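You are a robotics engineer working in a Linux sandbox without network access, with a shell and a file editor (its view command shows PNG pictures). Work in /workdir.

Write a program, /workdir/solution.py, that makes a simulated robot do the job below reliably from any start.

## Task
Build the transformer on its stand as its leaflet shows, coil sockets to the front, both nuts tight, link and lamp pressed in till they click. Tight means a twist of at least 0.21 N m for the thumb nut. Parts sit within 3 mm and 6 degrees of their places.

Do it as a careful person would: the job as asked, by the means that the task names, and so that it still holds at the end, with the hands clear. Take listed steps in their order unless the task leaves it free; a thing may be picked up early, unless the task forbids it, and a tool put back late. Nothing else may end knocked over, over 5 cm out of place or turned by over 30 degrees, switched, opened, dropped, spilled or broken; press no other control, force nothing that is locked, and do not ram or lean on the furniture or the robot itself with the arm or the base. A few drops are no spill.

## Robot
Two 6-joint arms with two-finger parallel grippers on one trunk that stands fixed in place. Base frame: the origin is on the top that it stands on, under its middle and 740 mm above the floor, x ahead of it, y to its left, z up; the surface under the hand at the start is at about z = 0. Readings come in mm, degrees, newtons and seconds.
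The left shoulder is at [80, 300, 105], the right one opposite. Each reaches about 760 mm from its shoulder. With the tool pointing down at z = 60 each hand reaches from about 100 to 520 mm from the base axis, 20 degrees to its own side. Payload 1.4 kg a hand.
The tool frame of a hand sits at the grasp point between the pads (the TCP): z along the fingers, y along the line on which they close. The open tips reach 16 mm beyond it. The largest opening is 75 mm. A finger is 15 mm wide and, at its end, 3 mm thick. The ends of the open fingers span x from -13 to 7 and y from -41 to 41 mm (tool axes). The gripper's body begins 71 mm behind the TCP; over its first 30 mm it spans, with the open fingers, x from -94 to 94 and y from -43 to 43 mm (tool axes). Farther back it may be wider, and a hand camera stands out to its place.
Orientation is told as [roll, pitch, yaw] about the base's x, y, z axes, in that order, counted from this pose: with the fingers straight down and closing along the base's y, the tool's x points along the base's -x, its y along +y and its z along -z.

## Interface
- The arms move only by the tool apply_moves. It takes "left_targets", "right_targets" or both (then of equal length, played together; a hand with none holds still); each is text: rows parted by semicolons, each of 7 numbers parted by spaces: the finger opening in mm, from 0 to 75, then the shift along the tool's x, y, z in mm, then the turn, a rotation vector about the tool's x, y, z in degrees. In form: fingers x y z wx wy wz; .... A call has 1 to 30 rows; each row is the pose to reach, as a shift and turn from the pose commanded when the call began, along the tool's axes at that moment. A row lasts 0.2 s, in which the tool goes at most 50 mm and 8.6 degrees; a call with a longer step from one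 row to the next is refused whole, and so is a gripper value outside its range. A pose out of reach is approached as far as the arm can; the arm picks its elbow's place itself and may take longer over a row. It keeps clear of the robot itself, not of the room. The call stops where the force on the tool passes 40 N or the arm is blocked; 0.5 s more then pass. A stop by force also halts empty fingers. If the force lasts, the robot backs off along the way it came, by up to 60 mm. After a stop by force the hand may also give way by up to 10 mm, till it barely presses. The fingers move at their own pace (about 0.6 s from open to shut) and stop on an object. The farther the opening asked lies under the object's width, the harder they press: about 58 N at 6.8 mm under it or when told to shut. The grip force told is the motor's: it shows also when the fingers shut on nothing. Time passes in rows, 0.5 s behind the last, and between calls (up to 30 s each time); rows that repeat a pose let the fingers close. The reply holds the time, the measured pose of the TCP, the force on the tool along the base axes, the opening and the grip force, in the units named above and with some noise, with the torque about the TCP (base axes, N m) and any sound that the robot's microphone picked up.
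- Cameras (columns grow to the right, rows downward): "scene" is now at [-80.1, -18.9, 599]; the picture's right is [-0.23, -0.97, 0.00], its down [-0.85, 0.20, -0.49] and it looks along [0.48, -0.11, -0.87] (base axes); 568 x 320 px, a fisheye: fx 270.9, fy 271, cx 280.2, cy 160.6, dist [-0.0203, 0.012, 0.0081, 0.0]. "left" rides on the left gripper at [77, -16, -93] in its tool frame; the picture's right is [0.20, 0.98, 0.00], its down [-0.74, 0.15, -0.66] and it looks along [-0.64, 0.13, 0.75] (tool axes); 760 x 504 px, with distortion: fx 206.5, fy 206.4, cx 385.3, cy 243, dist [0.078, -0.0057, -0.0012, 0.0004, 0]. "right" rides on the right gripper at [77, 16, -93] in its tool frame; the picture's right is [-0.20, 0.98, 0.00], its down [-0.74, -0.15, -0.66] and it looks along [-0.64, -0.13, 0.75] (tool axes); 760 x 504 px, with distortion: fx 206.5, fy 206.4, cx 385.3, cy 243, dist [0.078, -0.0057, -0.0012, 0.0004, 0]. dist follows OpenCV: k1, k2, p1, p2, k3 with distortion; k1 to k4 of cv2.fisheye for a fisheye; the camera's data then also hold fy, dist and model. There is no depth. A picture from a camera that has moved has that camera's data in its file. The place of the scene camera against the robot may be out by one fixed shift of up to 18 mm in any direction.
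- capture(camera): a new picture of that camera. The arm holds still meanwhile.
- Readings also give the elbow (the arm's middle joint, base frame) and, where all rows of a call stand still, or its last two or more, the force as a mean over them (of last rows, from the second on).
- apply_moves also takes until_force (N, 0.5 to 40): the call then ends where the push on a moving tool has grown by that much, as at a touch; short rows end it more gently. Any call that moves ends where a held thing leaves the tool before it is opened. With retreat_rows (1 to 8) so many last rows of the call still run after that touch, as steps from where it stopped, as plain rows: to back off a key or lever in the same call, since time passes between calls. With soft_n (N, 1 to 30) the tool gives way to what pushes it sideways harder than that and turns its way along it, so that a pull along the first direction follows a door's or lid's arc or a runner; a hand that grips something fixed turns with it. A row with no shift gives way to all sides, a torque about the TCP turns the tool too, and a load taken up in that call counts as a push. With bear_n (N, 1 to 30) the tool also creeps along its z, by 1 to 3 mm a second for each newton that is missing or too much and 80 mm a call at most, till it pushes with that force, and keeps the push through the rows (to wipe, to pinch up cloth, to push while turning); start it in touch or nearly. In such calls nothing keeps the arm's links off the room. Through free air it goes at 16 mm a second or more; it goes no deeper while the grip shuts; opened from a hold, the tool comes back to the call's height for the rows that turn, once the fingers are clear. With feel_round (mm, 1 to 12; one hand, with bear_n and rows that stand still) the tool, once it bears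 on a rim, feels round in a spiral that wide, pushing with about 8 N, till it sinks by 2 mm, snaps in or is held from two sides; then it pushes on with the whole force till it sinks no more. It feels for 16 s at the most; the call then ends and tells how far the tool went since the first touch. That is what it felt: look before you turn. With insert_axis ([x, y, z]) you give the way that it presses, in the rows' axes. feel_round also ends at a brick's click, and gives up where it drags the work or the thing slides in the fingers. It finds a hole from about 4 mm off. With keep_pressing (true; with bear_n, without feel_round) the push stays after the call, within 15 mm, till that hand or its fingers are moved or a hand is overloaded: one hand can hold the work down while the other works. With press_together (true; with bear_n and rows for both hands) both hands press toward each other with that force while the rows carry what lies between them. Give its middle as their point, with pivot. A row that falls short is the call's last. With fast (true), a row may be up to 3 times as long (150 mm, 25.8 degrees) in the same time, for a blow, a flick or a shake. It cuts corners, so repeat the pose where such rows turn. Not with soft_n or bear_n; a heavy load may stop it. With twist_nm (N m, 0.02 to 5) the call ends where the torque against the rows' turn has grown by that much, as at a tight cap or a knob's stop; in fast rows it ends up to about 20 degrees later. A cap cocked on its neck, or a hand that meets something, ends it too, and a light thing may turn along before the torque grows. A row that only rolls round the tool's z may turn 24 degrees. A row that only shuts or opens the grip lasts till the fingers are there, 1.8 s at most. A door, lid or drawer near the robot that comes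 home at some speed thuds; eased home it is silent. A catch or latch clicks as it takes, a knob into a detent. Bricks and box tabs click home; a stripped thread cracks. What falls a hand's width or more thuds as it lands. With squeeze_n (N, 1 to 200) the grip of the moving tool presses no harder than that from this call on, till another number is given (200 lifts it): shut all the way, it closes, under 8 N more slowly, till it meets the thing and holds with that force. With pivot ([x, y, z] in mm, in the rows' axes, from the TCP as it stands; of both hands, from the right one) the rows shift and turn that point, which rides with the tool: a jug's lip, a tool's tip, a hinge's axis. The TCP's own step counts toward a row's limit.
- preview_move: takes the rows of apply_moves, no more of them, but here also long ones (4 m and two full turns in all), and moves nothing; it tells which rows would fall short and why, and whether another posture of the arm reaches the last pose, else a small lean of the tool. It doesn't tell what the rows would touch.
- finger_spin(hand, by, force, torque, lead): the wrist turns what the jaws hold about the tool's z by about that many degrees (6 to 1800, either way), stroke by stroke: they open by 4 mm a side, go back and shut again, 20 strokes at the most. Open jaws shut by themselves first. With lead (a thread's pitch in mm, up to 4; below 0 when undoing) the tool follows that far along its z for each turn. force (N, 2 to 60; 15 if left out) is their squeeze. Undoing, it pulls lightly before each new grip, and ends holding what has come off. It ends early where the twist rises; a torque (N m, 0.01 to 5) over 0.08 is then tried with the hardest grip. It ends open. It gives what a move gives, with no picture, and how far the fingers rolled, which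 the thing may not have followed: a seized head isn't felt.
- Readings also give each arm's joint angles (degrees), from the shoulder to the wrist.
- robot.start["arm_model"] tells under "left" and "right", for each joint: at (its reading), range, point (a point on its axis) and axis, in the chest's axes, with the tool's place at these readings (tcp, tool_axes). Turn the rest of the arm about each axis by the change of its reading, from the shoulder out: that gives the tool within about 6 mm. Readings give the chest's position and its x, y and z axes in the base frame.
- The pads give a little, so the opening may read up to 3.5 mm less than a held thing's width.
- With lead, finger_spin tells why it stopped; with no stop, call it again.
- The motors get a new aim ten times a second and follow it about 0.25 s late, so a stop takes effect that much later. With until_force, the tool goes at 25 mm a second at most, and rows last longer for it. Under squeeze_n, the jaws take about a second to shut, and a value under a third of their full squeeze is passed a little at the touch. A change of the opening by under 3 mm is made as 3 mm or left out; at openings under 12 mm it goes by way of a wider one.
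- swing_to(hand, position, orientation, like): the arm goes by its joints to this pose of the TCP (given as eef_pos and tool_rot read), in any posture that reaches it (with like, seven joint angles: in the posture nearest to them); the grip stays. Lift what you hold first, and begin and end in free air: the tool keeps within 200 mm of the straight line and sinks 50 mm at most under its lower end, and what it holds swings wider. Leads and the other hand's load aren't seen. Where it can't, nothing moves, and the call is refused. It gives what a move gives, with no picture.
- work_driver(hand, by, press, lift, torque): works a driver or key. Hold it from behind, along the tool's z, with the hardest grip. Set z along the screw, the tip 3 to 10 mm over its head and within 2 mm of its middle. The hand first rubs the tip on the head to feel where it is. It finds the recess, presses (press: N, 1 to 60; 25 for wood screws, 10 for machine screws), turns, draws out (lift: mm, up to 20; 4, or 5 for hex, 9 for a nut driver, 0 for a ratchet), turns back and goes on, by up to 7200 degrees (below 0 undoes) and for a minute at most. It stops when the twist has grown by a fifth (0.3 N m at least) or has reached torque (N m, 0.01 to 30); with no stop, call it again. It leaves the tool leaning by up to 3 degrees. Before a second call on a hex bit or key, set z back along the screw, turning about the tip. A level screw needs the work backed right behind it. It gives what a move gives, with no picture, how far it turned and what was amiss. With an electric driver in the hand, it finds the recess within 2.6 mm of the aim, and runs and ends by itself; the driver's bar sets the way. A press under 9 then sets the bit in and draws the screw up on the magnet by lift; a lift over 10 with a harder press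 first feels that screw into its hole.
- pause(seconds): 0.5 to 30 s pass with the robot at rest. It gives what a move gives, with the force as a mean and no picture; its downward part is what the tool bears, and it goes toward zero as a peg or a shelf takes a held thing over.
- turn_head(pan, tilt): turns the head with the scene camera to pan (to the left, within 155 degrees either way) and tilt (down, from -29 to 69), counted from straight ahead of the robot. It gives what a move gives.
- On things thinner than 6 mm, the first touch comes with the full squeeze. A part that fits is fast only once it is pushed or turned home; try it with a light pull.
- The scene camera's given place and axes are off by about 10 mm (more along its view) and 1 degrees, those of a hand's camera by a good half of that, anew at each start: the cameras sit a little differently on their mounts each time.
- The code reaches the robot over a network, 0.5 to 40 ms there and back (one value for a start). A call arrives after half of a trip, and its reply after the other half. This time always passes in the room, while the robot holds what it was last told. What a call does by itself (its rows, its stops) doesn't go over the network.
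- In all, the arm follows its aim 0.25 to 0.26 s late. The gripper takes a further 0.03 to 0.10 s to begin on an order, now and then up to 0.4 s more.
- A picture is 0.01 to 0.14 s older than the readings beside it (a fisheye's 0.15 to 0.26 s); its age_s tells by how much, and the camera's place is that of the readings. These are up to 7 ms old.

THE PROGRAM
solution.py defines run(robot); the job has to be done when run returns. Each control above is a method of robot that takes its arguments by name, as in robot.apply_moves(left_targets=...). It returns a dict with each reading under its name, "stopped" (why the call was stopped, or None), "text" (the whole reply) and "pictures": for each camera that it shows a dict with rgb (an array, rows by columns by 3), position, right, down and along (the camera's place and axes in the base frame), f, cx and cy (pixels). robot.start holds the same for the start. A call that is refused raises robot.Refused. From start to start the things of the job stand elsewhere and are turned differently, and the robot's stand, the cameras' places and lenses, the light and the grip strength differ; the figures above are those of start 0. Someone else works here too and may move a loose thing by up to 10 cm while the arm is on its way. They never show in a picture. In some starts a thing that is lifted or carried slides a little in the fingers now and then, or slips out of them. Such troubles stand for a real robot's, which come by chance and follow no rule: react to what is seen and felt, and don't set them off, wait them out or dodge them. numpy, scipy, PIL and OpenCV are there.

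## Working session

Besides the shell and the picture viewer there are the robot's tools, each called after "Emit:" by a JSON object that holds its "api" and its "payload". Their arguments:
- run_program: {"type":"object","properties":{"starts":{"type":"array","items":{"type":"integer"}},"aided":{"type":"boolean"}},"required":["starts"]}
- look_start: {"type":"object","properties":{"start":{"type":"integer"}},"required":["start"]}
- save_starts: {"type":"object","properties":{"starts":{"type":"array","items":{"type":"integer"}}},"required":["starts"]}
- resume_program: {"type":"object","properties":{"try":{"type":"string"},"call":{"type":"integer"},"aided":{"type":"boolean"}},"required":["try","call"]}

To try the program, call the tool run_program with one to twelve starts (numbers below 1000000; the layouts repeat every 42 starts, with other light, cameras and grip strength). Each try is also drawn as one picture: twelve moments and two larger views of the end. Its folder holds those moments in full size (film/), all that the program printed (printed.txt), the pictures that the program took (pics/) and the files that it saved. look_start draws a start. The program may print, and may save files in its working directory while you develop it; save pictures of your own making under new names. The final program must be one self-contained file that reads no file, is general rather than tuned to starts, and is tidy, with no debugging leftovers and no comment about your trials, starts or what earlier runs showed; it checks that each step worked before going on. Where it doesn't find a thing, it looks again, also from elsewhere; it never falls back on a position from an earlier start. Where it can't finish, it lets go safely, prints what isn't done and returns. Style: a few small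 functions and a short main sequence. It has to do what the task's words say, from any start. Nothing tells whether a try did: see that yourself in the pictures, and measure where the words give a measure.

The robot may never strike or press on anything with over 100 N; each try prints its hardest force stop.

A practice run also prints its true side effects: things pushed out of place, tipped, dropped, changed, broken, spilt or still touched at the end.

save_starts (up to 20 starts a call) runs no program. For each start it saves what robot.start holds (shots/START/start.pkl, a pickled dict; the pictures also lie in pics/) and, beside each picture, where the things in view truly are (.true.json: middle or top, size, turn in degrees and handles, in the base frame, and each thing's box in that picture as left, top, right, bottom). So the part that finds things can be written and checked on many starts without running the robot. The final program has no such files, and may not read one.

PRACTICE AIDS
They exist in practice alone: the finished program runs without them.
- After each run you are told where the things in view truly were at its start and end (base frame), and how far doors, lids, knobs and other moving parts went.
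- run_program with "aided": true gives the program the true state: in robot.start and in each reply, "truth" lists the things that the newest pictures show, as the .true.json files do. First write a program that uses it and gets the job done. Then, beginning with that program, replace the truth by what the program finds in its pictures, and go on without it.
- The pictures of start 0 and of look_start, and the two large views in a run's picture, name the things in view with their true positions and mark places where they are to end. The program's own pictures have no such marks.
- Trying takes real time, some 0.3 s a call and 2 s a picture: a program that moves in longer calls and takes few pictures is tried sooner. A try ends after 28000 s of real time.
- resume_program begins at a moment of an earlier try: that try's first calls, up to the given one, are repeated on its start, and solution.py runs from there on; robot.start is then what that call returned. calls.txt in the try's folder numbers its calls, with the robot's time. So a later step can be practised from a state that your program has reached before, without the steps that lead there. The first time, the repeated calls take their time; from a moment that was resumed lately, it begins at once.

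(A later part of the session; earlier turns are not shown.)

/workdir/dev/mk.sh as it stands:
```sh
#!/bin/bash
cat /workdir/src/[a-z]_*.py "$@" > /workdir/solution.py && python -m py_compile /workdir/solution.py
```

```bash
cd /workdir; cat src/f_arm.py src/h_cell.py
```

```text
# ---------------------------------------------------------------- an arm and its camera

class Calibration:
    """Where the hand truly is for given joint readings, learned from pictures of the stand.

    Its numbers: the base's displacement (6), joint offsets (6), the camera's displacement on its mount (6), sag (6).
    """
    MEAN = np.r_[np.zeros(18), 0, .05, .05, .5, .5, 0]
    SIGMA = np.r_[20, 20, 5, .8, .8, 1.5, .6, .6, .6, 2.5, 2.5, 2.5, 5.5, 5.5, 5.5, .5, .5, .5, .001, .05, .1, .25, .25, .001]
    NOISE = spread(.3, .3, .3, .08, .08, .08)

    def __init__(self, side, mount):
        self.side, self.given_mount, self.sightings = side, mount, []
        self.numbers, self.covariance = self.MEAN, spread(*self.SIGMA)

    def base(self, numbers):
        return pose(SHOULDER[self.side]) @ twist(numbers[:6]) @ pose(-SHOULDER[self.side])

    def bend(self, q, numbers):
        return numbers[6:12] + numbers[18:] * own_weight(self.side, q)

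    def mount(self):
        return self.given_mount @ twist(self.numbers[12:18])

    def tool(self, q, numbers=None):
        numbers = self.numbers if numbers is None else numbers
        return self.base(numbers) @ forward(self.side, q + self.bend(q, numbers))

    def camera(self, q, numbers=None):
        numbers = self.numbers if numbers is None else numbers
        return self.tool(q, numbers) @ self.given_mount @ twist(numbers[12:18])

    def joints(self, T):
        q = backward(self.side, inv(self.base(self.numbers)) @ T)
        return q - self.bend(q - self.bend(q, self.numbers), self.numbers)

    def doubt(self, q):
        """Covariance of the camera's pose."""
        back = inv(self.camera(q))
        J = np.stack([untwist(back @ self.camera(q, self.numbers + step)) / .01 for step in .01 * np.eye(24)], -1)
        return J @ self.covariance @ np.swapaxes(J, -1, -2) + self.NOISE

    def learn(self, q, camera, information):
        weight = np.linalg.cholesky(inv(inv(information + 1e-4 * np.eye(6)) + self.NOISE)).T
        self.sightings.append((q, inv(camera), weight))
        qs, backs, weights = (np.array(column) for column in zip(*self.sightings))

        def misses(numbers):
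            miss = (weights @ untwist(backs @ self.camera(qs, numbers))[..., None]).ravel()
            return np.r_[miss / (1 + (miss / 3) ** 2) ** .25, (numbers - self.MEAN) / self.SIGMA]
        solved = least_squares(misses, self.numbers, x_scale=self.SIGMA, max_nfev=12)
        self.numbers, self.covariance = solved.x, inv(solved.jac.T @ solved.jac)


FRICTION_LAG = np.array([.2, .4, .33, .25, .28, .27])
GEAR_PLAY = np.array([.14, 0, 0, 0, 0, 0])
SOFTNESS = np.array([.68, .68, .68, 5.7, 5.7, 5.7])
OPEN = 75.
PALM_SHAPE = Shape([("iron", box((-100, 12), pm(62), (-100, -60)))])


class Arm:
    """Moves by joint angles. The joints trail their command, so it leads them by their friction, their load and a learned sag."""

    def __init__(self, robot, side, snaps):
        self.robot, self.side, self.snaps = robot, side, snaps
        self.q, self.way, self.sag, self.fix = np.zeros(6), np.zeros(6), np.zeros(6), EYE
        self.opening = self.last_opening = OPEN
        self.held = self.grip = self.grip_doubt = self.plan = None
        self.load, self.lever, self.troubles = np.zeros(3), np.zeros(3), []
        self.read(robot.start)
        self.aim, self.command = self.q, forward(side, self.q)
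        self.model = Calibration(side, inv(self.command) @ given_pose(robot.start["pictures"][side]))

    def read(self, reply):
        rotation = Rotation.from_euler("xyz", reply[self.side + "_tool_rot"], degrees=True).as_matrix()
        self.measured = pose(reply[self.side + "_eef_pos"], rotation) @ DOWN
        motors = backward(self.side, self.measured)
        self.q = np.where(abs(motors - self.q) > 1, motors - GEAR_PLAY * self.way, self.q.clip(motors - GEAR_PLAY, motors + GEAR_PLAY))
        self.width, self.reply = reply[self.side + "_width"], reply
        if "snap" in reply.get("text", "").partition("heard")[2]:
            self.snaps.append(reply["clock"])
        note("text", reply.get("text", ""))

    def tool(self):
        return self.fix @ self.model.tool(self.q)

    def joints(self, T):
        return self.model.joints(inv(self.fix) @ T)

    def lead(self, q):
        return self.sag + (FRICTION_LAG + GEAR_PLAY) * self.way + self.give(q, self.load, self.lever)

    def give(self, q, force, point=np.zeros(3)):
        """How far the command must lie beyond the joints for the hand to exert a force at that point of the tool."""
        return SOFTNESS * joint_torques(self.side, q, [(5, apply(TOOL, point[None])[0], force)])

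    def send(self, aims, **options):
        """Command these poses of the motors' tool frame, with more between them where a step is too long for a row."""
        rows = []
        for a, b in zip([self.command, *aims], aims):
            far, turned = apart(a, b)
            rows += list(a @ twist(np.linspace(0, untwist(inv(a) @ b), int(max(far / 48, turned / 8.4)) + 2)[1:]))
        for part in np.array_split(rows, -(-len(rows) // 30)):
            text = ";".join(" ".join(f"{v:.3f}" for v in (self.opening, *row)) for row in untwist(inv(self.command) @ part))
            self.read(self.robot.apply_moves(**{self.side + "_targets": text}, **options))
            self.command, stopped = self.measured if self.reply["stopped"] else part[-1], self.reply["stopped"]
            if not stopped and "as far as the arm can" in self.reply["text"]:
                self.start_over("out of reach")
            if stopped:
                raise Failed(f"the {self.side} arm was stopped: {stopped}")

    def start_over(self, trouble):
        """Give the robot a new command where the hand is, since it is not known how much of the last one it took."""
        for height in (0, 10, 25, 50):
            with suppress(self.robot.Refused):
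                goal = above(self.measured, height)
                self.read(self.robot.swing_to(hand=self.side, position=goal[:3, 3].tolist(), orientation=list(self.reply[self.side + "_tool_rot"])))
                self.command = self.measured if self.reply["stopped"] else goal
                break
        raise Failed(f"the {self.side} arm's move is {trouble}")

    def go(self, path, free=True, fade=False, **options):
        """Run through joint angles, a row each. In free air, what is left of the error is learned."""
        moving = np.ptp(np.vstack([self.aim, path]), axis=0) > .04
        rows = []
        for q in path:
            self.way, self.aim = moving * np.where(abs(q - self.aim) > .004, np.sign(q - self.aim), self.way), q
            self.sag = self.sag * (1 - .1 * fade)
            rows.append(q + self.lead(q))
        self.send(forward(self.side, np.array(rows)), **options)
        note("move", self, path[-1], rows[-1], options)
        if free and abs(self.aim - self.q).max() > 4:
            self.start_over("blocked")
        if free:
            self.sag, self.aim = self.sag + .8 * (self.aim - self.q), self.q

    def fingers(self, opening, squeeze=200):
        self.last_opening, self.opening = self.opening or self.last_opening, opening
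        self.send(self.command[None], squeeze_n=squeeze)
        note("move", self, self.aim, self.aim, {})

    def bear(self, load):
        """Change, by and by, the force that the hand is to exert."""
        self.load = load
        before, after = backward(self.side, self.command), self.aim + self.lead(self.aim)
        self.send(forward(self.side, np.linspace(before, after, int(abs(after - before).max() / 2) + 2)[1:]))

    def relax(self):
        """Stop pushing, turning and carrying."""
        self.aim, self.way = self.q, np.zeros(6)
        self.bear(np.zeros(3))

    def line(self, goal, step=6.):
        """Rows along the straight way to a tool pose."""
        start = self.fix @ self.model.tool(self.aim)
        far, turned = apart(start, goal)
        shares = np.linspace(0, 1, int(max(far / step, turned / 4)) + 2)[1:]
        return self.joints(start @ twist(np.outer(shares, untwist(inv(start) @ goal))))

    def settle(self, goal, play=1., points=np.array([[0, 0, 10.]])):
        """Steer onto a tool pose until these points of the tool's frame are within play of their places."""
        for k in range(10):
            self.go(self.line(goal))
            miss = apply(self.tool(), points) - apply(goal, points)
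            if norm(miss * [1, 1, .5], axis=1).max() < play * (1 + k / 10):
                break
            if k and norm(miss, axis=1).max() > 6:
                raise Failed(f"something is in the {self.side} hand's way")
        note("settle", k, miss.ravel())

    def rise(self, height):
        """Go straight up, as far as the joints let it."""
        path = self.line(above(self.tool(), height), 8)
        path = path[np.cumprod(joint_room(self.side, path) > min(1.5, joint_room(self.side, self.aim) - .1)) > 0]
        if len(path):
            self.go(path)

    def holds(self):
        return self.plan.hold.matches(self.width)

    def paced(self, corners, speed=30.):
        """Rows along straight lines in joint space, which start and end gently."""
        fine = np.vstack([np.linspace(a, b, 20, endpoint=False) for a, b in zip([self.aim] + list(corners), corners)] + [corners[-1]])
        tools = forward(self.side, fine)
        far, turned = apart(tools[:-1], tools[1:])
        length = np.r_[0, np.cumsum(np.maximum(far / speed, np.maximum(turned, abs(np.diff(fine, axis=0)).max(1)) / 6) + 1e-9)]
        n = int(length[-1]) + 3
        steps = np.minimum(np.minimum(np.arange(1, n + 1), np.arange(n, 0, -1)), 2.5)
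        at = np.cumsum(steps) / steps.sum() * length[-1]
        return np.stack([np.interp(at, length, column) for column in fine.T], 1)

    def camera(self):
        return self.tool() @ self.model.mount()

    def capture(self):
        view = View(self.robot.capture(camera=self.side)["pictures"][self.side], self.camera(), self.riders())
        view.joints = self.q
        return view

    def locate(self, view, fixed, others, doubt, rounds):
        """Tell from the fixed things in a picture where the camera was. Returns whether that worked."""
        fit = align(view, [(shape, inv(view.pose) @ T) for shape, T in fixed], view.pose, doubt, others, rounds)
        view.fit = fit
        if fit.share < (.54 if rounds == 3 else .42) or fit.support < 60 * rounds:
            return False
        view.pose = view.pose @ inv(fit.pose) @ view.pose
        if not self.held:
            self.model.learn(view.joints, view.pose, fit.information / 2)
        self.fix = view.pose @ inv(self.model.camera(view.joints))
        return True

    def calibrate(self, views, stand):
        """Go over the first pictures again, now that all of them tell roughly where each was taken."""
        for _ in range(2):
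            for view in views:
                view.pose = self.model.camera(view.joints)
            self.model.sightings = []
            views = [view for view in views if self.locate(view, [(STAND, stand)], [], spread(5, 5, 5, 1, 1, 1), 2)]
        for view in views:
            view.pose = self.model.camera(view.joints)
        self.fix = EYE
        return views

    def riders(self):
        hand = inv(self.model.mount())
        return [(FINGER_SHAPE, hand @ np.diag([1, s, 1, 1]) @ shift(y=self.width / 2)) for s in pm(1)] + [(PALM_SHAPE, hand)]

    def see_grip(self, view, others):
        """Measure how the held thing lies in the fingers, where it may have slid down. Returns whether it was made out."""
        tool, group = view.pose @ inv(self.model.mount()), [(self.held.shape, inv(self.grip))]
        sliding = np.outer(*[np.r_[tool[Z, :3] * [1, 0, 1], 0, 0, 0]] * 2)
        doubt = self.grip_doubt + spread(.15, .1, .15, .1, .3, .1) + sliding / 2
        fit = align(view, group, tool, doubt, others)
        if fit.share < .5:
            wide = doubt + spread(2.5, .5, 2.5, 1.5, 4, 1) + 25 * sliding
            slid = align(view, group, tool, wide, others, 3)
            fit, doubt = (slid, wide) if slid.share > fit.share + .08 else (fit, doubt)
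        before = self.grip
        if fit.share > .3:
            self.grip, self.grip_doubt = self.grip @ inv(fit.pose) @ tool, inv(inv(doubt) + fit.information / 10)
        note("grip", round(fit.share, 2), untwist(inv(self.grip) @ before))
        view.add_rider(self.held.shape, inv(view.pose) @ tool @ inv(self.grip))
        return fit.share > .3

    def body(self):
        points = hand_points(self.width if self.held else self.opening)
        return np.vstack([points, apply(inv(self.grip), np.vstack(self.held.shape.skins))]) if self.held else points

    def route(self, goal, terrain):
        """The corners of a clear way to the goal: straight if it can be, else over raised postures."""
        body, routes, best = self.body()[::2], [[goal]], (np.inf, None)
        for tries in (60, 200, 400):
            for _ in range(tries):
                rise = RNG.uniform(0, 90, 2) * RNG.integers(2, size=2)
                ends = self.model.joints(above(self.model.tool(np.array([self.aim, goal])), rise))
                lift = RNG.normal([0, -1, 0, 0, 0, 0], [.2, .3, .5, .5, .1, .1], (2, 6)) * RNG.uniform(0, 35, (2, 1))
                high = np.clip(np.linspace(*ends, 101)[[RNG.integers(30), -1 - RNG.integers(30)]] + lift, *LIMITS + [[6], [-6]])
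                if joint_room(self.side, ends).min() > min(1.5, joint_room(self.side, self.aim) - .2):
                    routes.append([ends[0], *high, ends[1], goal])
            for length, corners in sorted(((abs(np.diff([self.aim] + r, axis=0)).max(1).sum(), r) for r in routes), key=first):
                if length / 8 < best[0]:
                    q = self.paced(corners, 9.)
                    points, room = with_wrist(body, self.model.tool(q), q), joint_room(self.side, q)
                    penalty = terrain.penalty(points) + 3 * (points[..., Z].min(1) < 50) + 5 * (room < 5) + 1000 * (room < 1)
                    penalty[np.cumprod(penalty >= 1000) > 0] = 100
                    best = min(best, (length / 8 + penalty.sum() + 1e4 * (penalty.max() >= 1000), corners), key=first)
            if best[0] < 1e4:
                return best[1]
        raise Failed(f"the {self.side} arm has no clear way")

    def travel(self, goal, terrain):
        corners = self.route(goal, terrain)
        self.go(np.vstack([self.paced(corners), goal]), fade=True)
        self.fix = EYE


# ---------------------------------------------------------------- the bench and what is known about it

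class Cell:
    """What is known about the bench, and the arms that work on it."""

    def __init__(self, robot):
        self.robot, self.stand, self.holder = robot, Thing("stand", STAND), Thing("holder", HOLDER)
        self.parts = parts_list(self.stand)
        self.things = [self.stand, self.holder] + self.parts
        self.snaps = []
        self.arms = {side: Arm(robot, side, self.snaps) for side in ("right", "left")}
        self.ground, self.bench = robot_ground(dict.fromkeys(self.arms, EYE)), {}
        self.litter = self.bare = np.zeros(MAP_SIZE, np.uint8)

    def find_stand(self):
        picture = self.robot.start["pictures"]["scene"]
        for pan in (-15, -45, 20, None):
            view = View(picture, given_pose(picture))
            view.table = bench_colour(view)
            rating, T = search([view], STAND, UPRIGHT, [], np.array([330, 0]), (200, 500), self.ground, np.arange(-45, 46, 5), 8)
            if rating > .2:
                self.stand.pose, self.stand.seated = shift(*T[:2, 3]) @ turn(Z, untwist(T)[5]), True
                self.ground = np.maximum(self.ground, boards(self.litter, self.bare, T))
                return
            if pan is not None:
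                self.robot.turn_head(pan=pan, tilt=58)
                picture = self.robot.capture(camera="scene")["pictures"]["scene"]
        raise Failed("the stand is nowhere in sight")

    def known(self, *left_out, seated=(True, False)):
        return [(t.shape, t.pose) for t in self.things if t.pose is not None and t not in left_out and t.seated in seated]

    def terrain(self, *left_out, floor=0, turn_of=None):
        """The obstacles as they are, or as they will be when a certain part has its turn."""
        due = [t for t in self.parts[:self.parts.index(turn_of)] if not t.seated] if turn_of else []
        return Terrain(np.maximum(self.ground, floor), self.known(*left_out, *due) + [(t.shape, t.target()) for t in due], self.litter)

    def look(self, arm, rounds=1):
        """A picture from the hand, which also tells where the hand is and how it holds what it holds."""
        view = arm.capture()
        view.table = self.bench[arm.side] = self.bench[arm.side] if arm.side in self.bench else bench_colour(view)
        view.grip_seen = arm.held and arm.see_grip(view, self.known())
        doubt = arm.model.doubt(arm.q) * (6 if arm.held else 2 * rounds)
        if len(arm.model.sightings) < 2:
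            view.pose, doubt = onto_green(view, self.stand.pose, doubt / 3), doubt / 12
        view.located = arm.locate(view, self.known(seated=[True]), self.known(seated=[False]), doubt, rounds)
        if not view.located:
            view.pose = arm.camera()
        note("look", arm, view)
        return view

    def track(self, view, thing, slide, least=.35, discoloured=.52):
        """Measure anew where a thing is that is known to within so many mm and degrees. Returns whether it was there.

        The least share of its outline that must show is higher where the colours do not agree.
        """
        others, shape = self.known(thing), thing.shape
        fit = align(view, [(shape, EYE)], thing.pose, level_spread(thing.pose, slide, slide, slide / 3, 25 / shape.reach), others)
        alike = likeness([view], shape, fit.pose, others)[0]
        note("track", thing.name, round(fit.share, 2), round(fit.support), round(alike, 2), untwist(inv(thing.pose) @ fit.pose))
        if fit.share > (least if alike > .1 else discoloured):
            thing.pose = fit.pose
        return thing.pose is fit.pose

    def check(self, arm, thing, slide):
        """Look at a thing that should be near the hand, and give it up as lost if it isn't."""
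        view = self.look(arm)
        if not self.track(view, thing, slide, .47 if thing.shape is NUT else .35):
            thing.lose(thing.pose, [view])
            raise Failed(f"the {thing.name} is not where it was")

    def viewpoints(self, arm, target, terrain, lowest=150):
        """Many raised postures that face the target, with their cameras' poses."""
        bearing = np.degrees(np.arctan2(*(target - SHOULDER[arm.side])[1::-1]))
        q = RNG.uniform([bearing - 50, -45, 35, -40, -30, -105], [bearing + 50, 45, 130, 10, 30, 105], (6000, 6))
        q[:, 3] += 180 - q[:, 1] - q[:, 2]
        tools = arm.model.tool(q)
        keep = np.flatnonzero((joint_room(arm.side, q) > 6) & (abs(tools[:, Z, 3] - lowest - 55) < 55) & (tools[:, X, 3] > 110))[:500]
        keep = keep[terrain.penalty(with_wrist(hand_points(OPEN)[::4], above(tools[keep], -15), q[keep])) == 0]
        return q[keep], tools[keep] @ arm.model.mount()

    def sight(self, arm, cameras, points, near=300):
        """How well each camera pose would show each point, from 0 to 1."""
        local = apply(inv(cameras), points)
        shown = View(self.robot.start["pictures"][arm.side], EYE, arm.riders()).shows(local)[1]
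        return shown * np.minimum(1, near ** 2 * cameras[:, None, Z, 3] / norm(local, axis=-1) ** 3)

    def area(self):
        return self.stand.pose[:3, 3] - [30, 0, 0], (290, 340)

    def survey(self, arm, count):
        """Look at the stand and the bench round it from postures that also teach the most about the arm."""
        terrain = self.terrain(floor=90)
        q, cameras = self.viewpoints(arm, self.stand.pose[:3, 3], terrain)
        cells = Chart(*self.area(), 30, 0).points.reshape(-1, 3)
        stand, bench = (self.sight(arm, cameras, points) for points in (apply(self.stand.pose, STAND.corners), cells))
        stand = stand.mean(1) ** .5 * (stand > 0).mean(1) ** 3
        unseen, views = np.ones(len(cells)), []
        while len(views) < count + 6 and sum(view.located for view in views) < count:
            lesson = np.linalg.slogdet(arm.model.doubt(q) / Calibration.NOISE.diagonal())[1] if views else 30
            gain = (lesson + 4) * stand + 50 * (bench * unseen).mean(1) * bool(views) - abs(q - arm.q).max(1) / 60
            best = gain.argmax()
            self.move(arm, q[best], terrain)
            views.append(self.look(arm, 3))
            unseen, stand[best] = unseen * (1 - .8 * bench[best]), 0
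        views = arm.calibrate(views, self.stand.pose)
        if len(views) < 4:
            arm.model = Calibration(arm.side, arm.model.given_mount)
            raise Failed(f"the {arm.side} hand's camera does not find the stand")
        return views

    def peek(self, points, weights=1.):
        """A picture from the posture, of either arm, that shows the weighted points best."""
        terrain, options, weights = self.terrain(floor=75), [], weights * np.ones(len(points))
        for arm in self.arms.values():
            q, cameras = self.viewpoints(arm, weights @ points / weights.sum(), terrain, 110)
            gain = self.sight(arm, cameras, points, 150) @ weights * RNG.uniform(.6, 1, len(q))
            options += [(gain.max(), arm, q[gain.argmax()])] if len(q) else []
        _, arm, q = max(options, key=first)
        self.move(arm, q, terrain)
        return self.look(arm)

    def find(self, thing, rests, views, centre, half, tries=8):
        """Search the pictures for a thing, and take more of them while it isn't clearly seen. Returns whether it was found."""
        cells, examined = Chart(centre, half, 25, 0).points.reshape(-1, 3), []
        cells = cells[(self.ground.ravel()[cells_of(cells)] == 0) & (cells[:, X] > 30)]
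        ground = raised(self.ground, [apply(self.stand.pose, STAND.solids[0][1])])
        for _ in range(tries):
            rating, T = search(views, thing.shape, rests, self.known(), centre, half, ground) if views else (0, None)
            looks = 0 if T is None else sum(norm(T[:3, 3] - place) < 30 for place in examined)
            note("find", thing.name, round(rating, 2), None if T is None else T[:3, 3], looks)
            if rating > SURE - .08 * min(looks, 2):
                thing.pose = T
                return True
            if rating > .1 and looks < 2:
                examined.append(T[:3, 3])
                views.append(self.peek(apply(T, thing.shape.corners)))
            else:
                unseen = np.prod([1 - .8 * view.clearness(cells, self.known()) for view in views] + [np.ones(len(cells))], 0)
                views.append(self.peek(cells, unseen ** 2))
        return False

    def in_place(self, view, thing, **shares):
        """Whether a picture shows the thing sitting in its place. If it is not even near it, it is lost."""
        place = thing.pose = above(thing.target(), thing.proud)
        if self.track(view, thing, 2.5, **shares):
            off = untwist(inv(place) @ thing.pose)
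            note("seated", thing.name, off)
            thing.seated = max(norm(off[:2]) / (2.6 if thing.entry else 1.7), abs(off[Z]) / 3, norm(off[3:]) / 3.5) < 1 + thing.proud / 2
            if thing.seated:
                thing.pose = above(place, np.clip(off[Z], -thing.proud, 0)) if thing.proud else thing.levelled()
        else:
            thing.lose(place)
        return thing.seated

    def holding(self, thing):
        return next((arm for arm in self.arms.values() if arm.held is thing), None)

    def find_if_lost(self, thing):
        """Look at the thing's place if it may have fallen in, then round where it was last, then everywhere."""
        last, views, areas = thing.last_seen, list(thing.views), [self.area()]
        if thing.pose is not None or self.holding(thing):
            return
        if last is not None:
            areas.insert(0, (last[:3, 3], 140, 4))
            if thing.mate.seated and norm((last - thing.target())[:2, 3]) < 30:
                views.append(self.peek(apply(thing.target(), thing.shape.corners)))
                self.in_place(views[-1], thing, least=.42, discoloured=.55)
        rests = thing.rests + [above(rest, PLATE_TOP) for rest in thing.rests]
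        if thing.pose is None and not any(self.find(thing, rests, views, *area) for area in areas):
            raise Failed(f"the {thing.name} is nowhere in sight")

    def map_ground(self, views):
        bases = {"left": EYE, "right": EYE, **{side: arm.model.base(arm.model.numbers) for side, arm in self.arms.items()}}
        cluttered, self.bare = clutter(views, self.known())
        self.ground = np.maximum(robot_ground(bases), boards(cluttered, self.bare, self.stand.pose))
        self.litter = cv2.dilate(cv2.morphologyEx(cluttered, cv2.MORPH_OPEN, disc(8)), disc(6))

    def park(self, arm, terrain):
        goal = PARKED * MIRRORED[arm.side]
        if abs(arm.q - goal).max() > 5:
            arm.travel(goal, terrain)

    def move(self, arm, q, terrain):
        for other in self.arms.values():
            if other is not arm:
                self.park(other, terrain)
        arm.travel(q, terrain)

    def travel(self, arm, tool):
        self.move(arm, arm.model.joints(tool), self.terrain())
```

```bash
cd /workdir; cat src/i_plan.py src/j_skills.py
```

```text
# ---------------------------------------------------------------- choosing a hand and a grip

LIFT, STANDOFF, EASY = 45., 12., 60.
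LEANS = shift(z=10) @ turn(X, [0, -10, 10]) @ shift(z=-10)
Plan = namedtuple("Plan", "cost arm hold grip lean pose direct")


def push(tools, force):
    """A downward force that leans a little the way the fingers point, which spares the soft wrist."""
    return force * (tools[..., :3, Z] * [.25, .25, 0] - EYE[Z, :3])


def effort(arm, hand, stages, grips, terrain, force=0.):
    """Cost of following a thing through each series of poses (rows) in each grip (columns), for the given points of the hand.

    At the first pose of a series the hand pushes down with that force; the last pose is in free air.
    """
    tools = stages[:, None] @ grips[:, None]
    cost, ok = np.full(tools.shape[:2], np.inf), tools[:, :, 0, Z, Z] < -.15
    tools = tools[ok]
    q = arm.model.joints(tools)
    pushing = [q[:, :1] + arm.give(q[:, :1], push(tools[:, :1], force))] if force else []
    room, stretch = joint_room(arm.side, np.concatenate([q] + pushing, 1)).min(-1), np.exp((40 - q[:, 0, 2]) / 10)
    own = 10 * (1 + tools[:, 0, Z, Z]) + 25 * np.exp(-room.clip(0) / 8) + stretch * (10 + 40 * (tools[:, 0, Z, 3] > 60))
    own += sum(14 * np.exp(-(abs(q - trouble).max(-1).min(-1) / 12) ** 2) for trouble in arm.troubles)
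    own[room < 2] = np.inf
    for k in np.array_split(np.flatnonzero(room >= 2), 1 + len(q) // 100):
        own[k] += terrain.penalty(with_wrist(hand, tools[k, :-1], q[k, :-1])).max(-1, initial=0)
    cost[ok] = np.where(own < 1000, own, np.inf)
    return cost


def lifted(poses):
    return np.stack([poses, above(poses, 25), above(poses, LIFT)], 1)


def arrival(arm, thing, hold, grips, terrain, slack=0.):
    """Cost of putting a thing in its place, for each of its turns (rows) in each grip (columns)."""
    stages = above(thing.target(), slack + np.array([thing.proud, thing.entry + STANDOFF]))
    return effort(arm, hold.hand, stages @ thing.turns[:, None], grips, terrain)


def free_spots(cell, thing, count=200):
    """Poses in which the thing could be put down on a bare part of the bench."""
    n, usual = 20 * count, abs(thing.last_seen[Z, :3] @ thing.rests[0][Z, :3]) > .9 > -thing.last_seen[Z, Z]
    rests = thing.rests[:1] if usual else [rest for rest in thing.rests if rest[Z, Z] > -.9]
    places = RNG.uniform((140, -420), (450, 200), (n, 2))
    spots = shift(*places.T) @ turn(Z, RNG.uniform(0, 360, n)) @ RNG.choice(rests, n) @ RNG.choice(thing.turns[:2], n)
    points = apply(above(spots, 1.1), np.vstack(thing.shape.skins)[::3])
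    bare = cell.bare.ravel()[cells_of(points)].mean(1) > .9
    return spots[bare & (cell.terrain(thing).penalty(points) == 0) & (points[..., Z].min(1) < 5)][:count]


def via(arm, hold, spots, costs, terrain):
    """For each spot, the cost and number of the best grip there, given the grips' costs elsewhere."""
    least, grips, ups = np.zeros(len(spots)), np.zeros(len(spots), int), spots[:, Z, :3].round()
    for up in np.unique(ups, axis=0):
        good, k = np.argsort(np.where(hold.grips[:, :3, Z] @ up < -.55, costs, np.inf))[:40], (ups == up).all(1)
        total = effort(arm, hold.hand, lifted(spots[k]), hold.grips[good], terrain) + costs[good]
        least[k], grips[k] = total.min(1), good[total.argmin(1)]
    return least, grips


def onward(cell, thing, spots):
    """For each spot, what it will cost to take the thing from there to its place."""
    terrain, hold = cell.terrain(thing, turn_of=thing), thing.holds[0]
    return np.min([via(arm, hold, spots, arrival(arm, thing, hold, hold.grips, terrain).min(0) + hold.costs, terrain)[0]
                   for arm in cell.arms.values()], 0)


def plan(cell, thing, terrain, direct=True):
    """The best way to pick a thing up, for its place or else for a spot from which it can be taken there by a new grip."""
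    plans, picks, poses, thing.last_seen = [], [], thing.pose @ thing.turns, thing.pose
    for arm, hold in product(cell.arms.values(), thing.holds):
        cost = np.vstack([effort(arm, hold.hand, lifted(poses), hold.grips @ lean, terrain) + hold.costs + 20 * (k > 0) for k, lean in enumerate(LEANS)])
        picks.append((arm, hold, cost.min(0), *np.divmod(cost.argmin(0), len(poses))))
    for arm, hold, cost, lean, turned in picks if direct else []:
        put = arrival(arm, thing, hold, hold.grips, terrain)
        k = (cost + put.min(0)).argmin()
        last = thing.turns[put[:, k].argmin()]
        plans.append(Plan(cost[k] + put[:, k].min(), arm, hold, last @ hold.grips[k], LEANS[lean[k]], poses[turned[k]] @ inv(last), True))
    if not any(p.cost < EASY for p in plans):
        spots = free_spots(cell, thing)
        rest = np.minimum(onward(cell, thing, spots), 500)
        for arm, hold, cost, lean, turned in picks:
            cost, grips = via(arm, hold, spots, cost, terrain)
            best = (cost + rest).argmin()
            k = grips[best]
            plans.append(Plan(cost[best] + rest[best], arm, hold, hold.grips[k], LEANS[lean[k]], poses[turned[k]], False))
    best = min(plans, key=lambda p: p.cost)
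    note("plan", thing.name, best.cost.round(), best.arm.side, thing.holds.index(best.hold), best.grip[:3, 1:].T.ravel(), untwist(best.lean)[3], best.direct)
    return best


# ---------------------------------------------------------------- picking and placing

def pick(cell, thing, direct):
    """Take a thing up. Returns the arm that holds it."""
    way = plan(cell, thing, cell.terrain(thing), direct)
    if not np.isfinite(way.cost):
        thing.lose(thing.pose)
        raise Failed(f"no grip on the {thing.name} is within reach")
    arm, tool = way.arm, way.grip @ way.lean
    arm.plan, arm.opening, thing.pose = way, way.hold.opening, way.pose
    cell.travel(arm, above(thing.pose @ tool, LIFT))
    cell.check(arm, thing, 3)
    arm.settle(above(thing.pose @ tool, 24), 2)
    cell.check(arm, thing, 1.5)
    arm.settle(above(thing.pose @ tool, 1.5))
    arm.settle(thing.pose @ tool, .8)
    arm.grip = inv(thing.pose) @ arm.tool() @ inv(way.lean)
    arm.grip_doubt = spread(1.2, .6, 1.2, 1, 2, 1) + spread(0, .1, 0, .6, 0, 0) * untwist(way.lean)[3] ** 2
    arm.fingers(0)
    note("width", arm.width)
    if not arm.holds():
        raise Failed(f"the fingers missed the {thing.name}")
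    arm.held, thing.pose = thing, None
    arm.load, arm.lever = thing.weight, apply(inv(arm.grip), thing.shape.middle[None])[0]
    arm.rise(max(LIFT, thing.entry + 6))
    cell.look(arm)
    cell.snaps.clear()
    return arm


def line_up(cell, arm, height):
    """Bring the held thing to that height over its place, as the camera sees it."""
    thing = arm.held
    for k in range(4):
        view = cell.look(arm)
        if not view.grip_seen:
            arm.plan = arm.plan._replace(direct=False)
            raise Failed(f"the {thing.name} is not to be seen in the fingers")
        if thing.mate is not cell.stand and cell.track(view, thing.mate, .5):
            thing.mate.pose = thing.mate.levelled()
        goal, ends = above(thing.target(), height) @ arm.grip, apply(inv(arm.grip), box([0], pm(thing.span), [0]))
        miss = apply(arm.tool(), ends) - apply(goal, ends)
        note("miss", miss.ravel())
        if k and norm(miss * [1, 1, .5], axis=1).max() < .5:
            return
        arm.settle(goal, .4 if k else 1.5, ends)
        if k and norm(miss, axis=1).max() < 3:
            return


def lower(arm, goal, rest=0., widest=5):
    """Go down till rest mm over the goal, circling with a light push wherever it sticks. Returns whether it got there."""
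    radius = 0
    aim = left = arm.tool()[Z, 3] - goal[Z, 3]
    while True:
        left = min(left, arm.tool()[Z, 3] - goal[Z, 3])
        note("lower", round(aim, 1), radius, (arm.tool() - goal)[:3, 3])
        if left < rest + 2.2 and aim < rest - 1:
            return True
        if left - aim < 3.5:
            aim = max(aim - 6, left - 6.5, rest - 2)
            arm.go(arm.line(above(goal, aim), 3), free=False)
        elif radius < widest:
            radius, aim = radius + 1, left - 3 - radius / 2
            arm.go(arm.joints(pose(ring(0, 0, radius + .5, aim, 8)) @ goal), free=False)
        else:
            return False


def let_go(arm):
    arm.relax()
    arm.held.pose, arm.held = arm.tool() @ inv(arm.grip), None
    arm.fingers(arm.plan.hold.opening)


def put_down(cell, arm):
    """Put the held thing on a free spot, if possible on one from which it is easy to take to its place."""
    thing, terrain = arm.held, cell.terrain()
    spots = free_spots(cell, thing, 400)
    cost = effort(arm, arm.plan.hold.hand, lifted(above(spots, 2.5)), arm.grip[None], terrain)[:, 0]
    if not np.isfinite(cost).any():
        raise Failed(f"there is no room to put the {thing.name} down")
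    spot = spots[(cost + np.minimum(onward(cell, thing, spots), 500)).argmin()]
    cell.travel(arm, above(spot, LIFT) @ arm.grip)
    cell.look(arm)
    arm.settle(above(spot, 8) @ arm.grip, 2)
    lower(arm, spot @ arm.grip, widest=0)
    let_go(arm)
    arm.rise(28)
    cell.check(arm, thing, 3)


def suits(cell, arm):
    """Whether the grip, as it has turned out, lets the held thing go to its place."""
    cost = arrival(arm, arm.held, arm.plan.hold, arm.grip[None], cell.terrain(), 1)[:, 0]
    note("suits", cost.min())
    arm.grip = arm.held.turns[cost.argmin()] @ arm.grip
    return cost.min() < arm.plan.cost + 40


def insert(cell, arm):
    """Carry the held thing to its place and lower it as far as it goes by itself."""
    thing = arm.held
    cell.travel(arm, above(thing.target(), thing.entry + STANDOFF) @ arm.grip)
    for attempt in range(5):
        line_up(cell, arm, thing.entry + 3)
        goal = thing.target() @ arm.grip
        if lower(arm, goal, thing.proud) and (thing.entry or attempt > 2 or norm((arm.tool() - goal)[:2, 3]) < 1.5):
            note("inserted", thing.name, attempt)
            return
        arm.go(arm.line(above(goal, thing.entry + 5)))
    arm.plan = arm.plan._replace(direct=False)
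    raise Failed(f"the {thing.name} does not go into its place")


def set_in(cell, arm):
    """Put the held thing in its place, back off and see that it sits there."""
    thing = arm.held
    insert(cell, arm)
    let_go(arm)
    thing.pose = above(thing.target(), thing.proud)
    arm.rise(28)
    if not cell.in_place(cell.look(arm), thing, discoloured=.35):
        raise Failed(f"the {thing.name} is not seen to sit in its place")


def press_home(cell, plug):
    """Press on both ends of a plug with the fingertips, harder and harder till it clicks."""
    tips, opening, top = np.array([6., 0, 16]), 19, plug.shape.solids[0][1][:, Z].max()
    yaws, tilts = np.mgrid[-24:25:6, 25:55:2.5].reshape(2, -1)
    grips, terrain = shift(-1, 0, top) @ turn(Z, yaws) @ turn(Y, -tilts) @ DOWN @ pose(-tips), cell.terrain(plug)
    costs = {arm: effort(arm, hand_points(opening), lifted(plug.target()[None]), grips, terrain, 24)[0] + (yaws / 8) ** 2
             for arm in cell.arms.values()}
    arm = min(costs, key=lambda arm: costs[arm].min())
    grip = grips[costs[arm].argmin()]
    note("pressing", plug.name, costs[arm].min(), arm.side, yaws[costs[arm].argmin()], tilts[costs[arm].argmin()])
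    if not np.isfinite(costs[arm].min()):
        raise Failed(f"no hand can press on the {plug.name}")
    arm.opening, arm.lever, goal = opening, tips, plug.target() @ grip
    cell.travel(arm, above(goal, 35))
    for height, play in (25, 2), (7, .8):
        cell.look(arm)
        arm.settle(above(goal, height), play, tips[None])
    arm.go(arm.line(goal, 3), free=False)
    for force in range(6, 37, 3):
        if not cell.snaps and (arm.tool() - goal)[Z, 3] > -4 - force / 3:
            arm.bear(push(arm.tool(), force))
            note("press", force, untwist(inv(plug.target()) @ arm.tool() @ inv(grip)), arm.reply[arm.side + "_contact_force"])
    arm.relax()
    arm.rise(35)
    if not cell.snaps:
        plug.lose(plug.pose)
        raise Failed(f"the {plug.name} does not click")
    plug.pose = plug.target()
```

```bash
cd /workdir; cat src/k_nuts.py src/m_main.py src/z_dev.py
```

```text
# ---------------------------------------------------------------- the nuts

PITCH, STROKE = 1.25, 80.
FACET, ACROSS_FACETS = 45, 27.5
IDLE, SNUG, TIGHT = .09, .12, .45


def nut_height(cell, nut):
    """Look how high the nut is over its place. If it is not made out, go by the turns that it was given."""
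    fit = align(cell.look(nut.arm), [(NUT, EYE)], nut.pose, spread(.2, .2, 2, .1, .1, .1), cell.known(nut))
    note("gap", round(fit.share, 2), round(fit.pose[Z, 3] - nut.target()[Z, 3], 2))
    return (fit.pose[Z, 3] - nut.bias if fit.share > .38 else nut.pose[Z, 3]) - nut.target()[Z, 3]


def choose_turning_grip(cell, nut):
    """An arm and an upright grip with room for whole strokes."""
    hold, terrain = nut.holds[0], cell.terrain(nut)
    tilts = np.degrees(np.arccos(-hold.grips[:, Z, Z].clip(-1, 1)))
    grips, costs = hold.grips[tilts < 47], (hold.costs + (tilts / 8) ** 2)[tilts < 47]
    stages = np.array([above(nut.target(), height) @ turn(Z, -angle) for height in (0, nut.proud, 28) for angle in (0, STROKE / 2, STROKE)])
    efforts = {arm: effort(arm, hold.hand, stages[:7] @ nut.turns[:, None], grips, terrain) + costs for arm in cell.arms.values()}
    nut.arm = min(efforts, key=lambda arm: efforts[arm].min())
    turned, k = np.unravel_index(efforts[nut.arm].argmin(), efforts[nut.arm].shape)
    nut.grip = above(nut.turns[turned] @ grips[k], 1)
    note("turning", nut.name, efforts[nut.arm].min(), nut.arm.side, nut.grip[:3, 1:].T.ravel())
    if not np.isfinite(efforts[nut.arm].min()):
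        nut.arm = None
        raise Failed(f"no hand can turn the {nut.name}")


def reach_nut(cell, nut):
    arm, tool = nut.arm, nut.pose @ nut.grip
    arm.opening = nut.holds[0].opening
    cell.travel(arm, above(tool, 20))
    cell.look(arm)
    arm.settle(above(tool, 14), 2)
    arm.settle(tool)


def roll(nut, angle, free=True):
    """Turn the hand about the post till it is so many degrees clockwise of its grip. Returns the twist that it feels."""
    arm = nut.arm
    now = -untwist(inv(nut.pose) @ arm.fix @ arm.model.tool(arm.aim) @ inv(nut.grip))[5]
    arm.go(arm.joints(nut.pose @ turn(Z, -np.linspace(now, angle, int(abs(angle - now) / 7) + 2)[1:]) @ nut.grip), free)
    note("stroke", angle, round(arm.reply[arm.side + "_ft_torque"][Z] - IDLE, 2), untwist(inv(nut.pose @ turn(Z, -angle)) @ arm.tool() @ inv(nut.grip)), arm.width, free)
    return arm.reply[arm.side + "_ft_torque"][Z] - IDLE


def release(nut, turned):
    nut.pose = above(nut.pose, -PITCH * turned / 360)
    nut.arm.fingers(nut.holds[0].opening)


def spin(nut):
    """A quick stroke with a light grip. Returns the twist at its end."""
    nut.arm.fingers(0, 25)
    if not nut.holds[0].matches(nut.arm.width):
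        if (nut.pose - nut.target())[Z, 3] > nut.proud - PITCH:
            nut.lose(nut.pose)
        raise Failed(f"the fingers missed the {nut.name}")
    felt = roll(nut, STROKE, free=False)
    release(nut, STROKE)
    roll(nut, 0)
    return felt


def run_down(cell, nut, clearance=.7):
    """Spin the nut down to just over the bar, which one nut alone would lever off the yoke."""
    fall, fresh = PITCH * STROKE / 360, nut.arm is None
    if fresh:
        choose_turning_grip(cell, nut)
        nut.pose = above(nut.target(), nut.proud)
    reach_nut(cell, nut)
    if fresh:
        nut.bias = nut_height(cell, nut) - nut.proud
    for _ in range(6):
        gap = nut_height(cell, nut)
        nut.pose, last = above(nut.target(), gap), gap < 2.2
        for _ in range(min(12, round((gap - clearance) / fall) - (0 if last else 3))):
            if spin(nut) > .08 and last:
                break
        if last:
            return nut.arm.rise(20)
    raise Failed(f"the {nut.name} does not run down its post")


def grip_facets(nut):
    """Shut the fingers hard where the knurl is narrowest, since elsewhere they roll off it."""
    for _ in range(7):
        roll(nut, nut.angle)
        nut.arm.fingers(0)
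        if nut.arm.width < ACROSS_FACETS:
            return
        release(nut, 0)
        nut.angle = (nut.angle + FACET / 7) % FACET
    nut.arm.fingers(0)


def tighten(cell, nut, limit):
    """Turn the nut in small steps till it takes that twist. Returns the degrees that it gave."""
    step, total = 2 if limit > SNUG else 6, 0
    reach_nut(cell, nut)
    while total < 720:
        grip_facets(nut)
        for angle in np.arange(nut.angle + step, STROKE, step):
            felt = roll(nut, angle, free=False)
            if felt > limit:
                break
        nut.arm.relax()
        release(nut, angle - nut.angle)
        total, nut.angle = total + angle - nut.angle, angle % FACET
        if felt > limit:
            nut.arm.rise(20)
            note("tight", nut.name, limit, round(total), round(felt, 2))
            return total
    raise Failed(f"the {nut.name} does not get tight")


# ---------------------------------------------------------------- the job

def recover(cell):
    """After a mishap: note what was dropped and where it happened, free the fingers of whatever isn't carried, and go up."""
    for arm in cell.arms.values():
        if arm.held and not arm.holds():
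            arm.held.lose(arm.tool() @ inv(arm.grip))
            arm.held = None
        if arm.opening == 0 and not arm.held:
            arm.relax()
            arm.fingers(min(OPEN, max(arm.width + 8, arm.last_opening)))
        arm.aim, arm.way, arm.sag, arm.load = arm.q, np.zeros(6), np.zeros(6), arm.held.weight if arm.held else np.zeros(3)
        if arm.tool()[Z, 3] < 170:
            arm.troubles.append(arm.q)
            arm.rise(max(30, arm.held.entry + 6 if arm.held else 0))


def persist(step, cell, *details, tries=6):
    """Carry out a step, and take it up again after each mishap."""
    for arm in cell.arms.values():
        arm.troubles.clear()
    for attempt in range(tries):
        try:
            if attempt:
                recover(cell)
            return step(cell, *details)
        except (Failed, cell.robot.Refused) as mishap:
            print(f"Mishap: {mishap}.")
            note("mishap", str(mishap)); checkpoint(cell, "mishap")
            reason = mishap
    raise Failed(reason)


def get_bearings(cell):
    """Find the stand, calibrate each arm that can work at it, find the parts and map the bench."""
    cell.find_stand()
    views = []
    for side, arm in list(cell.arms.items()):
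        if norm((cell.stand.pose[:3, 3] - SHOULDER[side])[:2]) < 590:
            with suppress(Failed):
                views += persist(Cell.survey, cell, arm, 7, tries=3)
                continue
        cell.park(cell.arms.pop(side), cell.terrain(floor=75))
    if not cell.arms:
        raise Failed("neither hand's camera finds the stand")
    cell.map_ground(views)
    cell.find(cell.holder, cell.holder.rests, views, *cell.area(), 3)
    for part in cell.parts:
        cell.find(part, part.rests[:2 if part.shape is LINK else 1], views, *cell.area())
    cell.map_ground(views)


def bring_within_reach(cell, thing):
    """Move a part now if the transformer is going to be in the way of picking it up."""
    cell.find_if_lost(thing)
    if thing.pose is not None:
        later = plan(cell, thing, cell.terrain(thing, turn_of=thing)).cost
        if later < 80 or plan(cell, thing, cell.terrain(thing), False).cost > later - 15:
            return
    put_down(cell, cell.holding(thing) or pick(cell, thing, False))


def install(cell, thing):
    """Take a part to its place, by way of a free spot if it needs a new grip."""
    for _ in range(4):
        arm = cell.holding(thing) or pick(cell, thing, True)
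        if arm.plan.direct and suits(cell, arm):
            return set_in(cell, arm)
        put_down(cell, arm)
    raise Failed(f"no grip on the {thing.name} suits its place")


def assemble(cell, part):
    """Install a part. A nut is then run down its post, a plug pressed home."""
    cell.find_if_lost(part)
    if not part.seated:
        install(cell, part)
    if part.proud:
        (run_down if part.shape is NUT else press_home)(cell, part)


def clamp(cell, nuts):
    """Tighten the nuts in turn till neither gives any more."""
    for nut in nuts:
        persist(tighten, cell, nut, SNUG)
    for _ in range(5):
        if max(persist(tighten, cell, nut, TIGHT) for nut in nuts) < 10:
            return
    raise Failed("the nuts keep giving")


def withdraw(cell):
    """Put down whatever is still held, and take the hands clear."""
    recover(cell)
    for arm in cell.arms.values():
        if arm.held:
            put_down(cell, arm)
    for arm in cell.arms.values():
        cell.park(arm, cell.terrain())


def build(cell, to_do):
    """The steps of the leaflet. Each is struck off the list when it is done."""
    *stack, link, lamp = cell.parts
    get_bearings(cell)
    checkpoint(cell, "survey")
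    for part in stack[4], link, lamp:
        persist(bring_within_reach, cell, part)
    for part in stack:
        persist(assemble, cell, part)
        to_do.remove(part.name)
        checkpoint(cell, part.name.split()[0])
    clamp(cell, stack[:4:-1])
    to_do.remove("tightening")
    checkpoint(cell, "tight")
    for part in link, lamp:
        persist(assemble, cell, part)
        to_do.remove(part.name)
        checkpoint(cell, part.name)


def run(robot):
    cell = Cell(robot)
    to_do = [part.name for part in cell.parts] + ["tightening"]
    with suppress(Failed, robot.Refused):
        build(cell, to_do)
    with suppress(Failed):
        persist(withdraw, cell, tries=3)
    print(f"Not done: {', '.join(to_do)}." if to_do else "The transformer is built.")


# ---- development only
import pickle, time, io, os, traceback
np.set_printoptions(precision=2, suppress=True, linewidth=170)
class Stream(list):
    file = None
    def append(self, l):
        self.file = self.file or open("log.pkl", "wb"); pickle.dump(l, self.file)
        list.append(self, l[:1] if l[0] in ("look", "move", "said") else l)
LOG, TEXT, LOUD = Stream(), [], {"!"}
def note(kind, *a):
    if kind == "move":
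        arm, want, cmd, options = a
        LOG.append((kind, arm.side, want, cmd, arm.q, arm.sag, arm.way, arm.tool(), options, {k: v for k, v in arm.reply.items() if k not in ("pictures", "truth")}, arm.load))
    elif kind == "text":
        extra = [l for l in a[0].split("\n") if not l.startswith(("left_", "right_", "clock", "chest", "head ", "head_", "left joints", "right joints"))]
        if extra and CELL: note("said", extra)
    elif kind == "look":
        arm, view = a
        LOG.append((kind, arm.side, view.picture, view.pose, view.table, arm.q, arm.width, arm.model.mount(), view.located, view.fit.share, view.fit.support,
                    (arm.held.name, arm.grip) if arm.held else None, [(t.name, t.pose) for t in CELL[0].things if t.pose is not None] if CELL else []))
        TEXT.append(f"look {sum(l[0] == 'look' for l in LOG) - 1} {arm.side} {view.fit.share:.2f} {view.fit.support:.0f} fix {(arm.tool() - arm.model.tool(arm.q))[:3, 3]}")
    else:
        LOG.append((kind,) + a)
        TEXT.append(" ".join(str(x) for x in (kind,) + a))
        if kind in LOUD: print(TEXT[-1])
CELL = []
class Counted:
    def __init__(self, robot): self._r, self.n, self.start, self.Refused, self.truth = robot, 0, robot.start, robot.Refused, {}
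    def __getattr__(self, name):
        f = getattr(self._r, name)
        def call(**k):
            self.n += 1
            r = f(**k); self.last = r
            return r
        return call
def checkpoint(cell, label):
    shapes = {id(v): k for k, v in globals().items() if isinstance(v, Shape)}
    class P(pickle.Pickler):
        def persistent_id(self, o):
            if isinstance(o, type) and globals().get(o.__name__) is o and o.__module__ == Cell.__module__: return ("class", o.__name__)
            if o is cell.robot: return ("robot",)
            if isinstance(o, Plan): return ("plan", {**o._asdict(), "arm": None})
            if isinstance(o, Thing): return ("thing", o.name)
            if isinstance(o, Shape) and id(o) in shapes: return ("class", shapes[id(o)])
            if isinstance(o, View): return ("view", o.picture, o.pose, o.riders, o.table)
    state = {t.name: {k: v for k, v in t.__dict__.items() if k in ("pose", "seated", "last_seen", "arm", "grip", "angle", "bias")} for t in cell.things}
    d = dict(cell.__dict__)
    for k in ("ground", "litter", "bare"): d[k] = cv2.imencode(".png", np.uint16(d[k] * 10))[1]
    if label == "mishap": label += str(cell.robot.n)
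    with open(f"ck_{label}.pkl", "wb") as f: P(f).dump((cell.robot.n, state, d, cell.robot.start if "pictures" in cell.robot.start else None))
    TEXT.append(f"ck {label} {cell.robot.n}")
def restore(robot, path):
    stand = Thing("stand", STAND); things = {t.name: t for t in [stand, Thing("holder", HOLDER)] + parts_list(stand)}
    class U(pickle.Unpickler):
        def persistent_load(self, p):
            if p[0] == "class": return globals()[p[1]]
            if p[0] == "plan": return Plan(**p[1])
            if p[0] == "robot": return robot
            if p[0] == "thing": return things[p[1]]
            v = View(p[1], p[2], p[3]); v.table = p[4]; return v
    robot.n, state, d, robot.start = U(open(path, "rb")).load()
    for k, v in state.items(): things[k].__dict__.update(v)
    for t in things.values():
        if not t.seated and hasattr(t, "arm"): t.arm = None
    cell = Cell.__new__(Cell); cell.__dict__.update(d)
    cell.__dict__.setdefault("snaps", [])
    for a in cell.arms.values(): 
        a.snaps = cell.snaps; a.__dict__.setdefault("last_opening", 40)
        a.__dict__.setdefault("troubles", []); a.__dict__.setdefault("grip_doubt", spread(1, 1, 1, 1, 1, 1))
        if np.ndim(a.load) == 0: a.load = np.array([0, 0, a.load])
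    for k in ("ground", "litter", "bare"): setattr(cell, k, (cv2.imdecode(d[k], -1) / 10).astype(np.float32 if k == "ground" else np.uint8))
    g = cell.ground[:400]; g[g > 50] = 50
    return cell
def truth_pose(x):
    n = x['name']; c = x.get('centre'); y = x.get('yaw', 0)
    kind = [k for k in ('core', 'coil', 'yoke', 'bar', 'nut', 'link', 'lamp', 'holder') if k in n.split()]
    if not kind: return None
    kind = kind[0]; T = pose(c) @ turn(2, y - 90)
    if kind == 'coil': return n.split()[0], pose((c[0], c[1], c[2] - 23)) @ turn(2, y + 90) @ shift(10.5, 0, 0)
    if x['tilt'] > 45: T = T @ turn(1, 90)
    T = T @ shift(0, 0, -x['size'][2] / 2)
    if kind == 'nut': T[2, 3] -= .5
    return kind, T
def session(robot, body):
    resumed = robot.start["clock"] > 1; robot = Counted(robot)
    import cProfile, resource; profile = cProfile.Profile(); profile.enable()
    try:
        if resumed: CELL.append(restore(robot, open("/workdir/dev/resume.txt").read().strip()))
        body(robot, CELL[0] if resumed else None)
    except Exception:
        print(traceback.format_exc()[-260:])
    finally:
        print(" ".join(f"{l[1].split()[0]}{l[2][:3].round(1)}".replace("  ", " ") for l in LOG if l[0] == "seated"), [l[2] for l in LOG if l[0] == "inserted"], *[f"{l[3]}/{l[4]}" for l in LOG if l[0] == "tight"])
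        LOG.file.close(); profile.disable(); profile.dump_stats("prof"); print(f"cpu {time.process_time():.0f} rss {resource.getrusage(0).ru_maxrss >> 10}"); open("notes.txt", "w").write("\n".join(TEXT))
```

```bash
cd /workdir; dev/mk.sh dev/x1.py; wc solution.py
```

```text
 1918 12306 98448 solution.py
```

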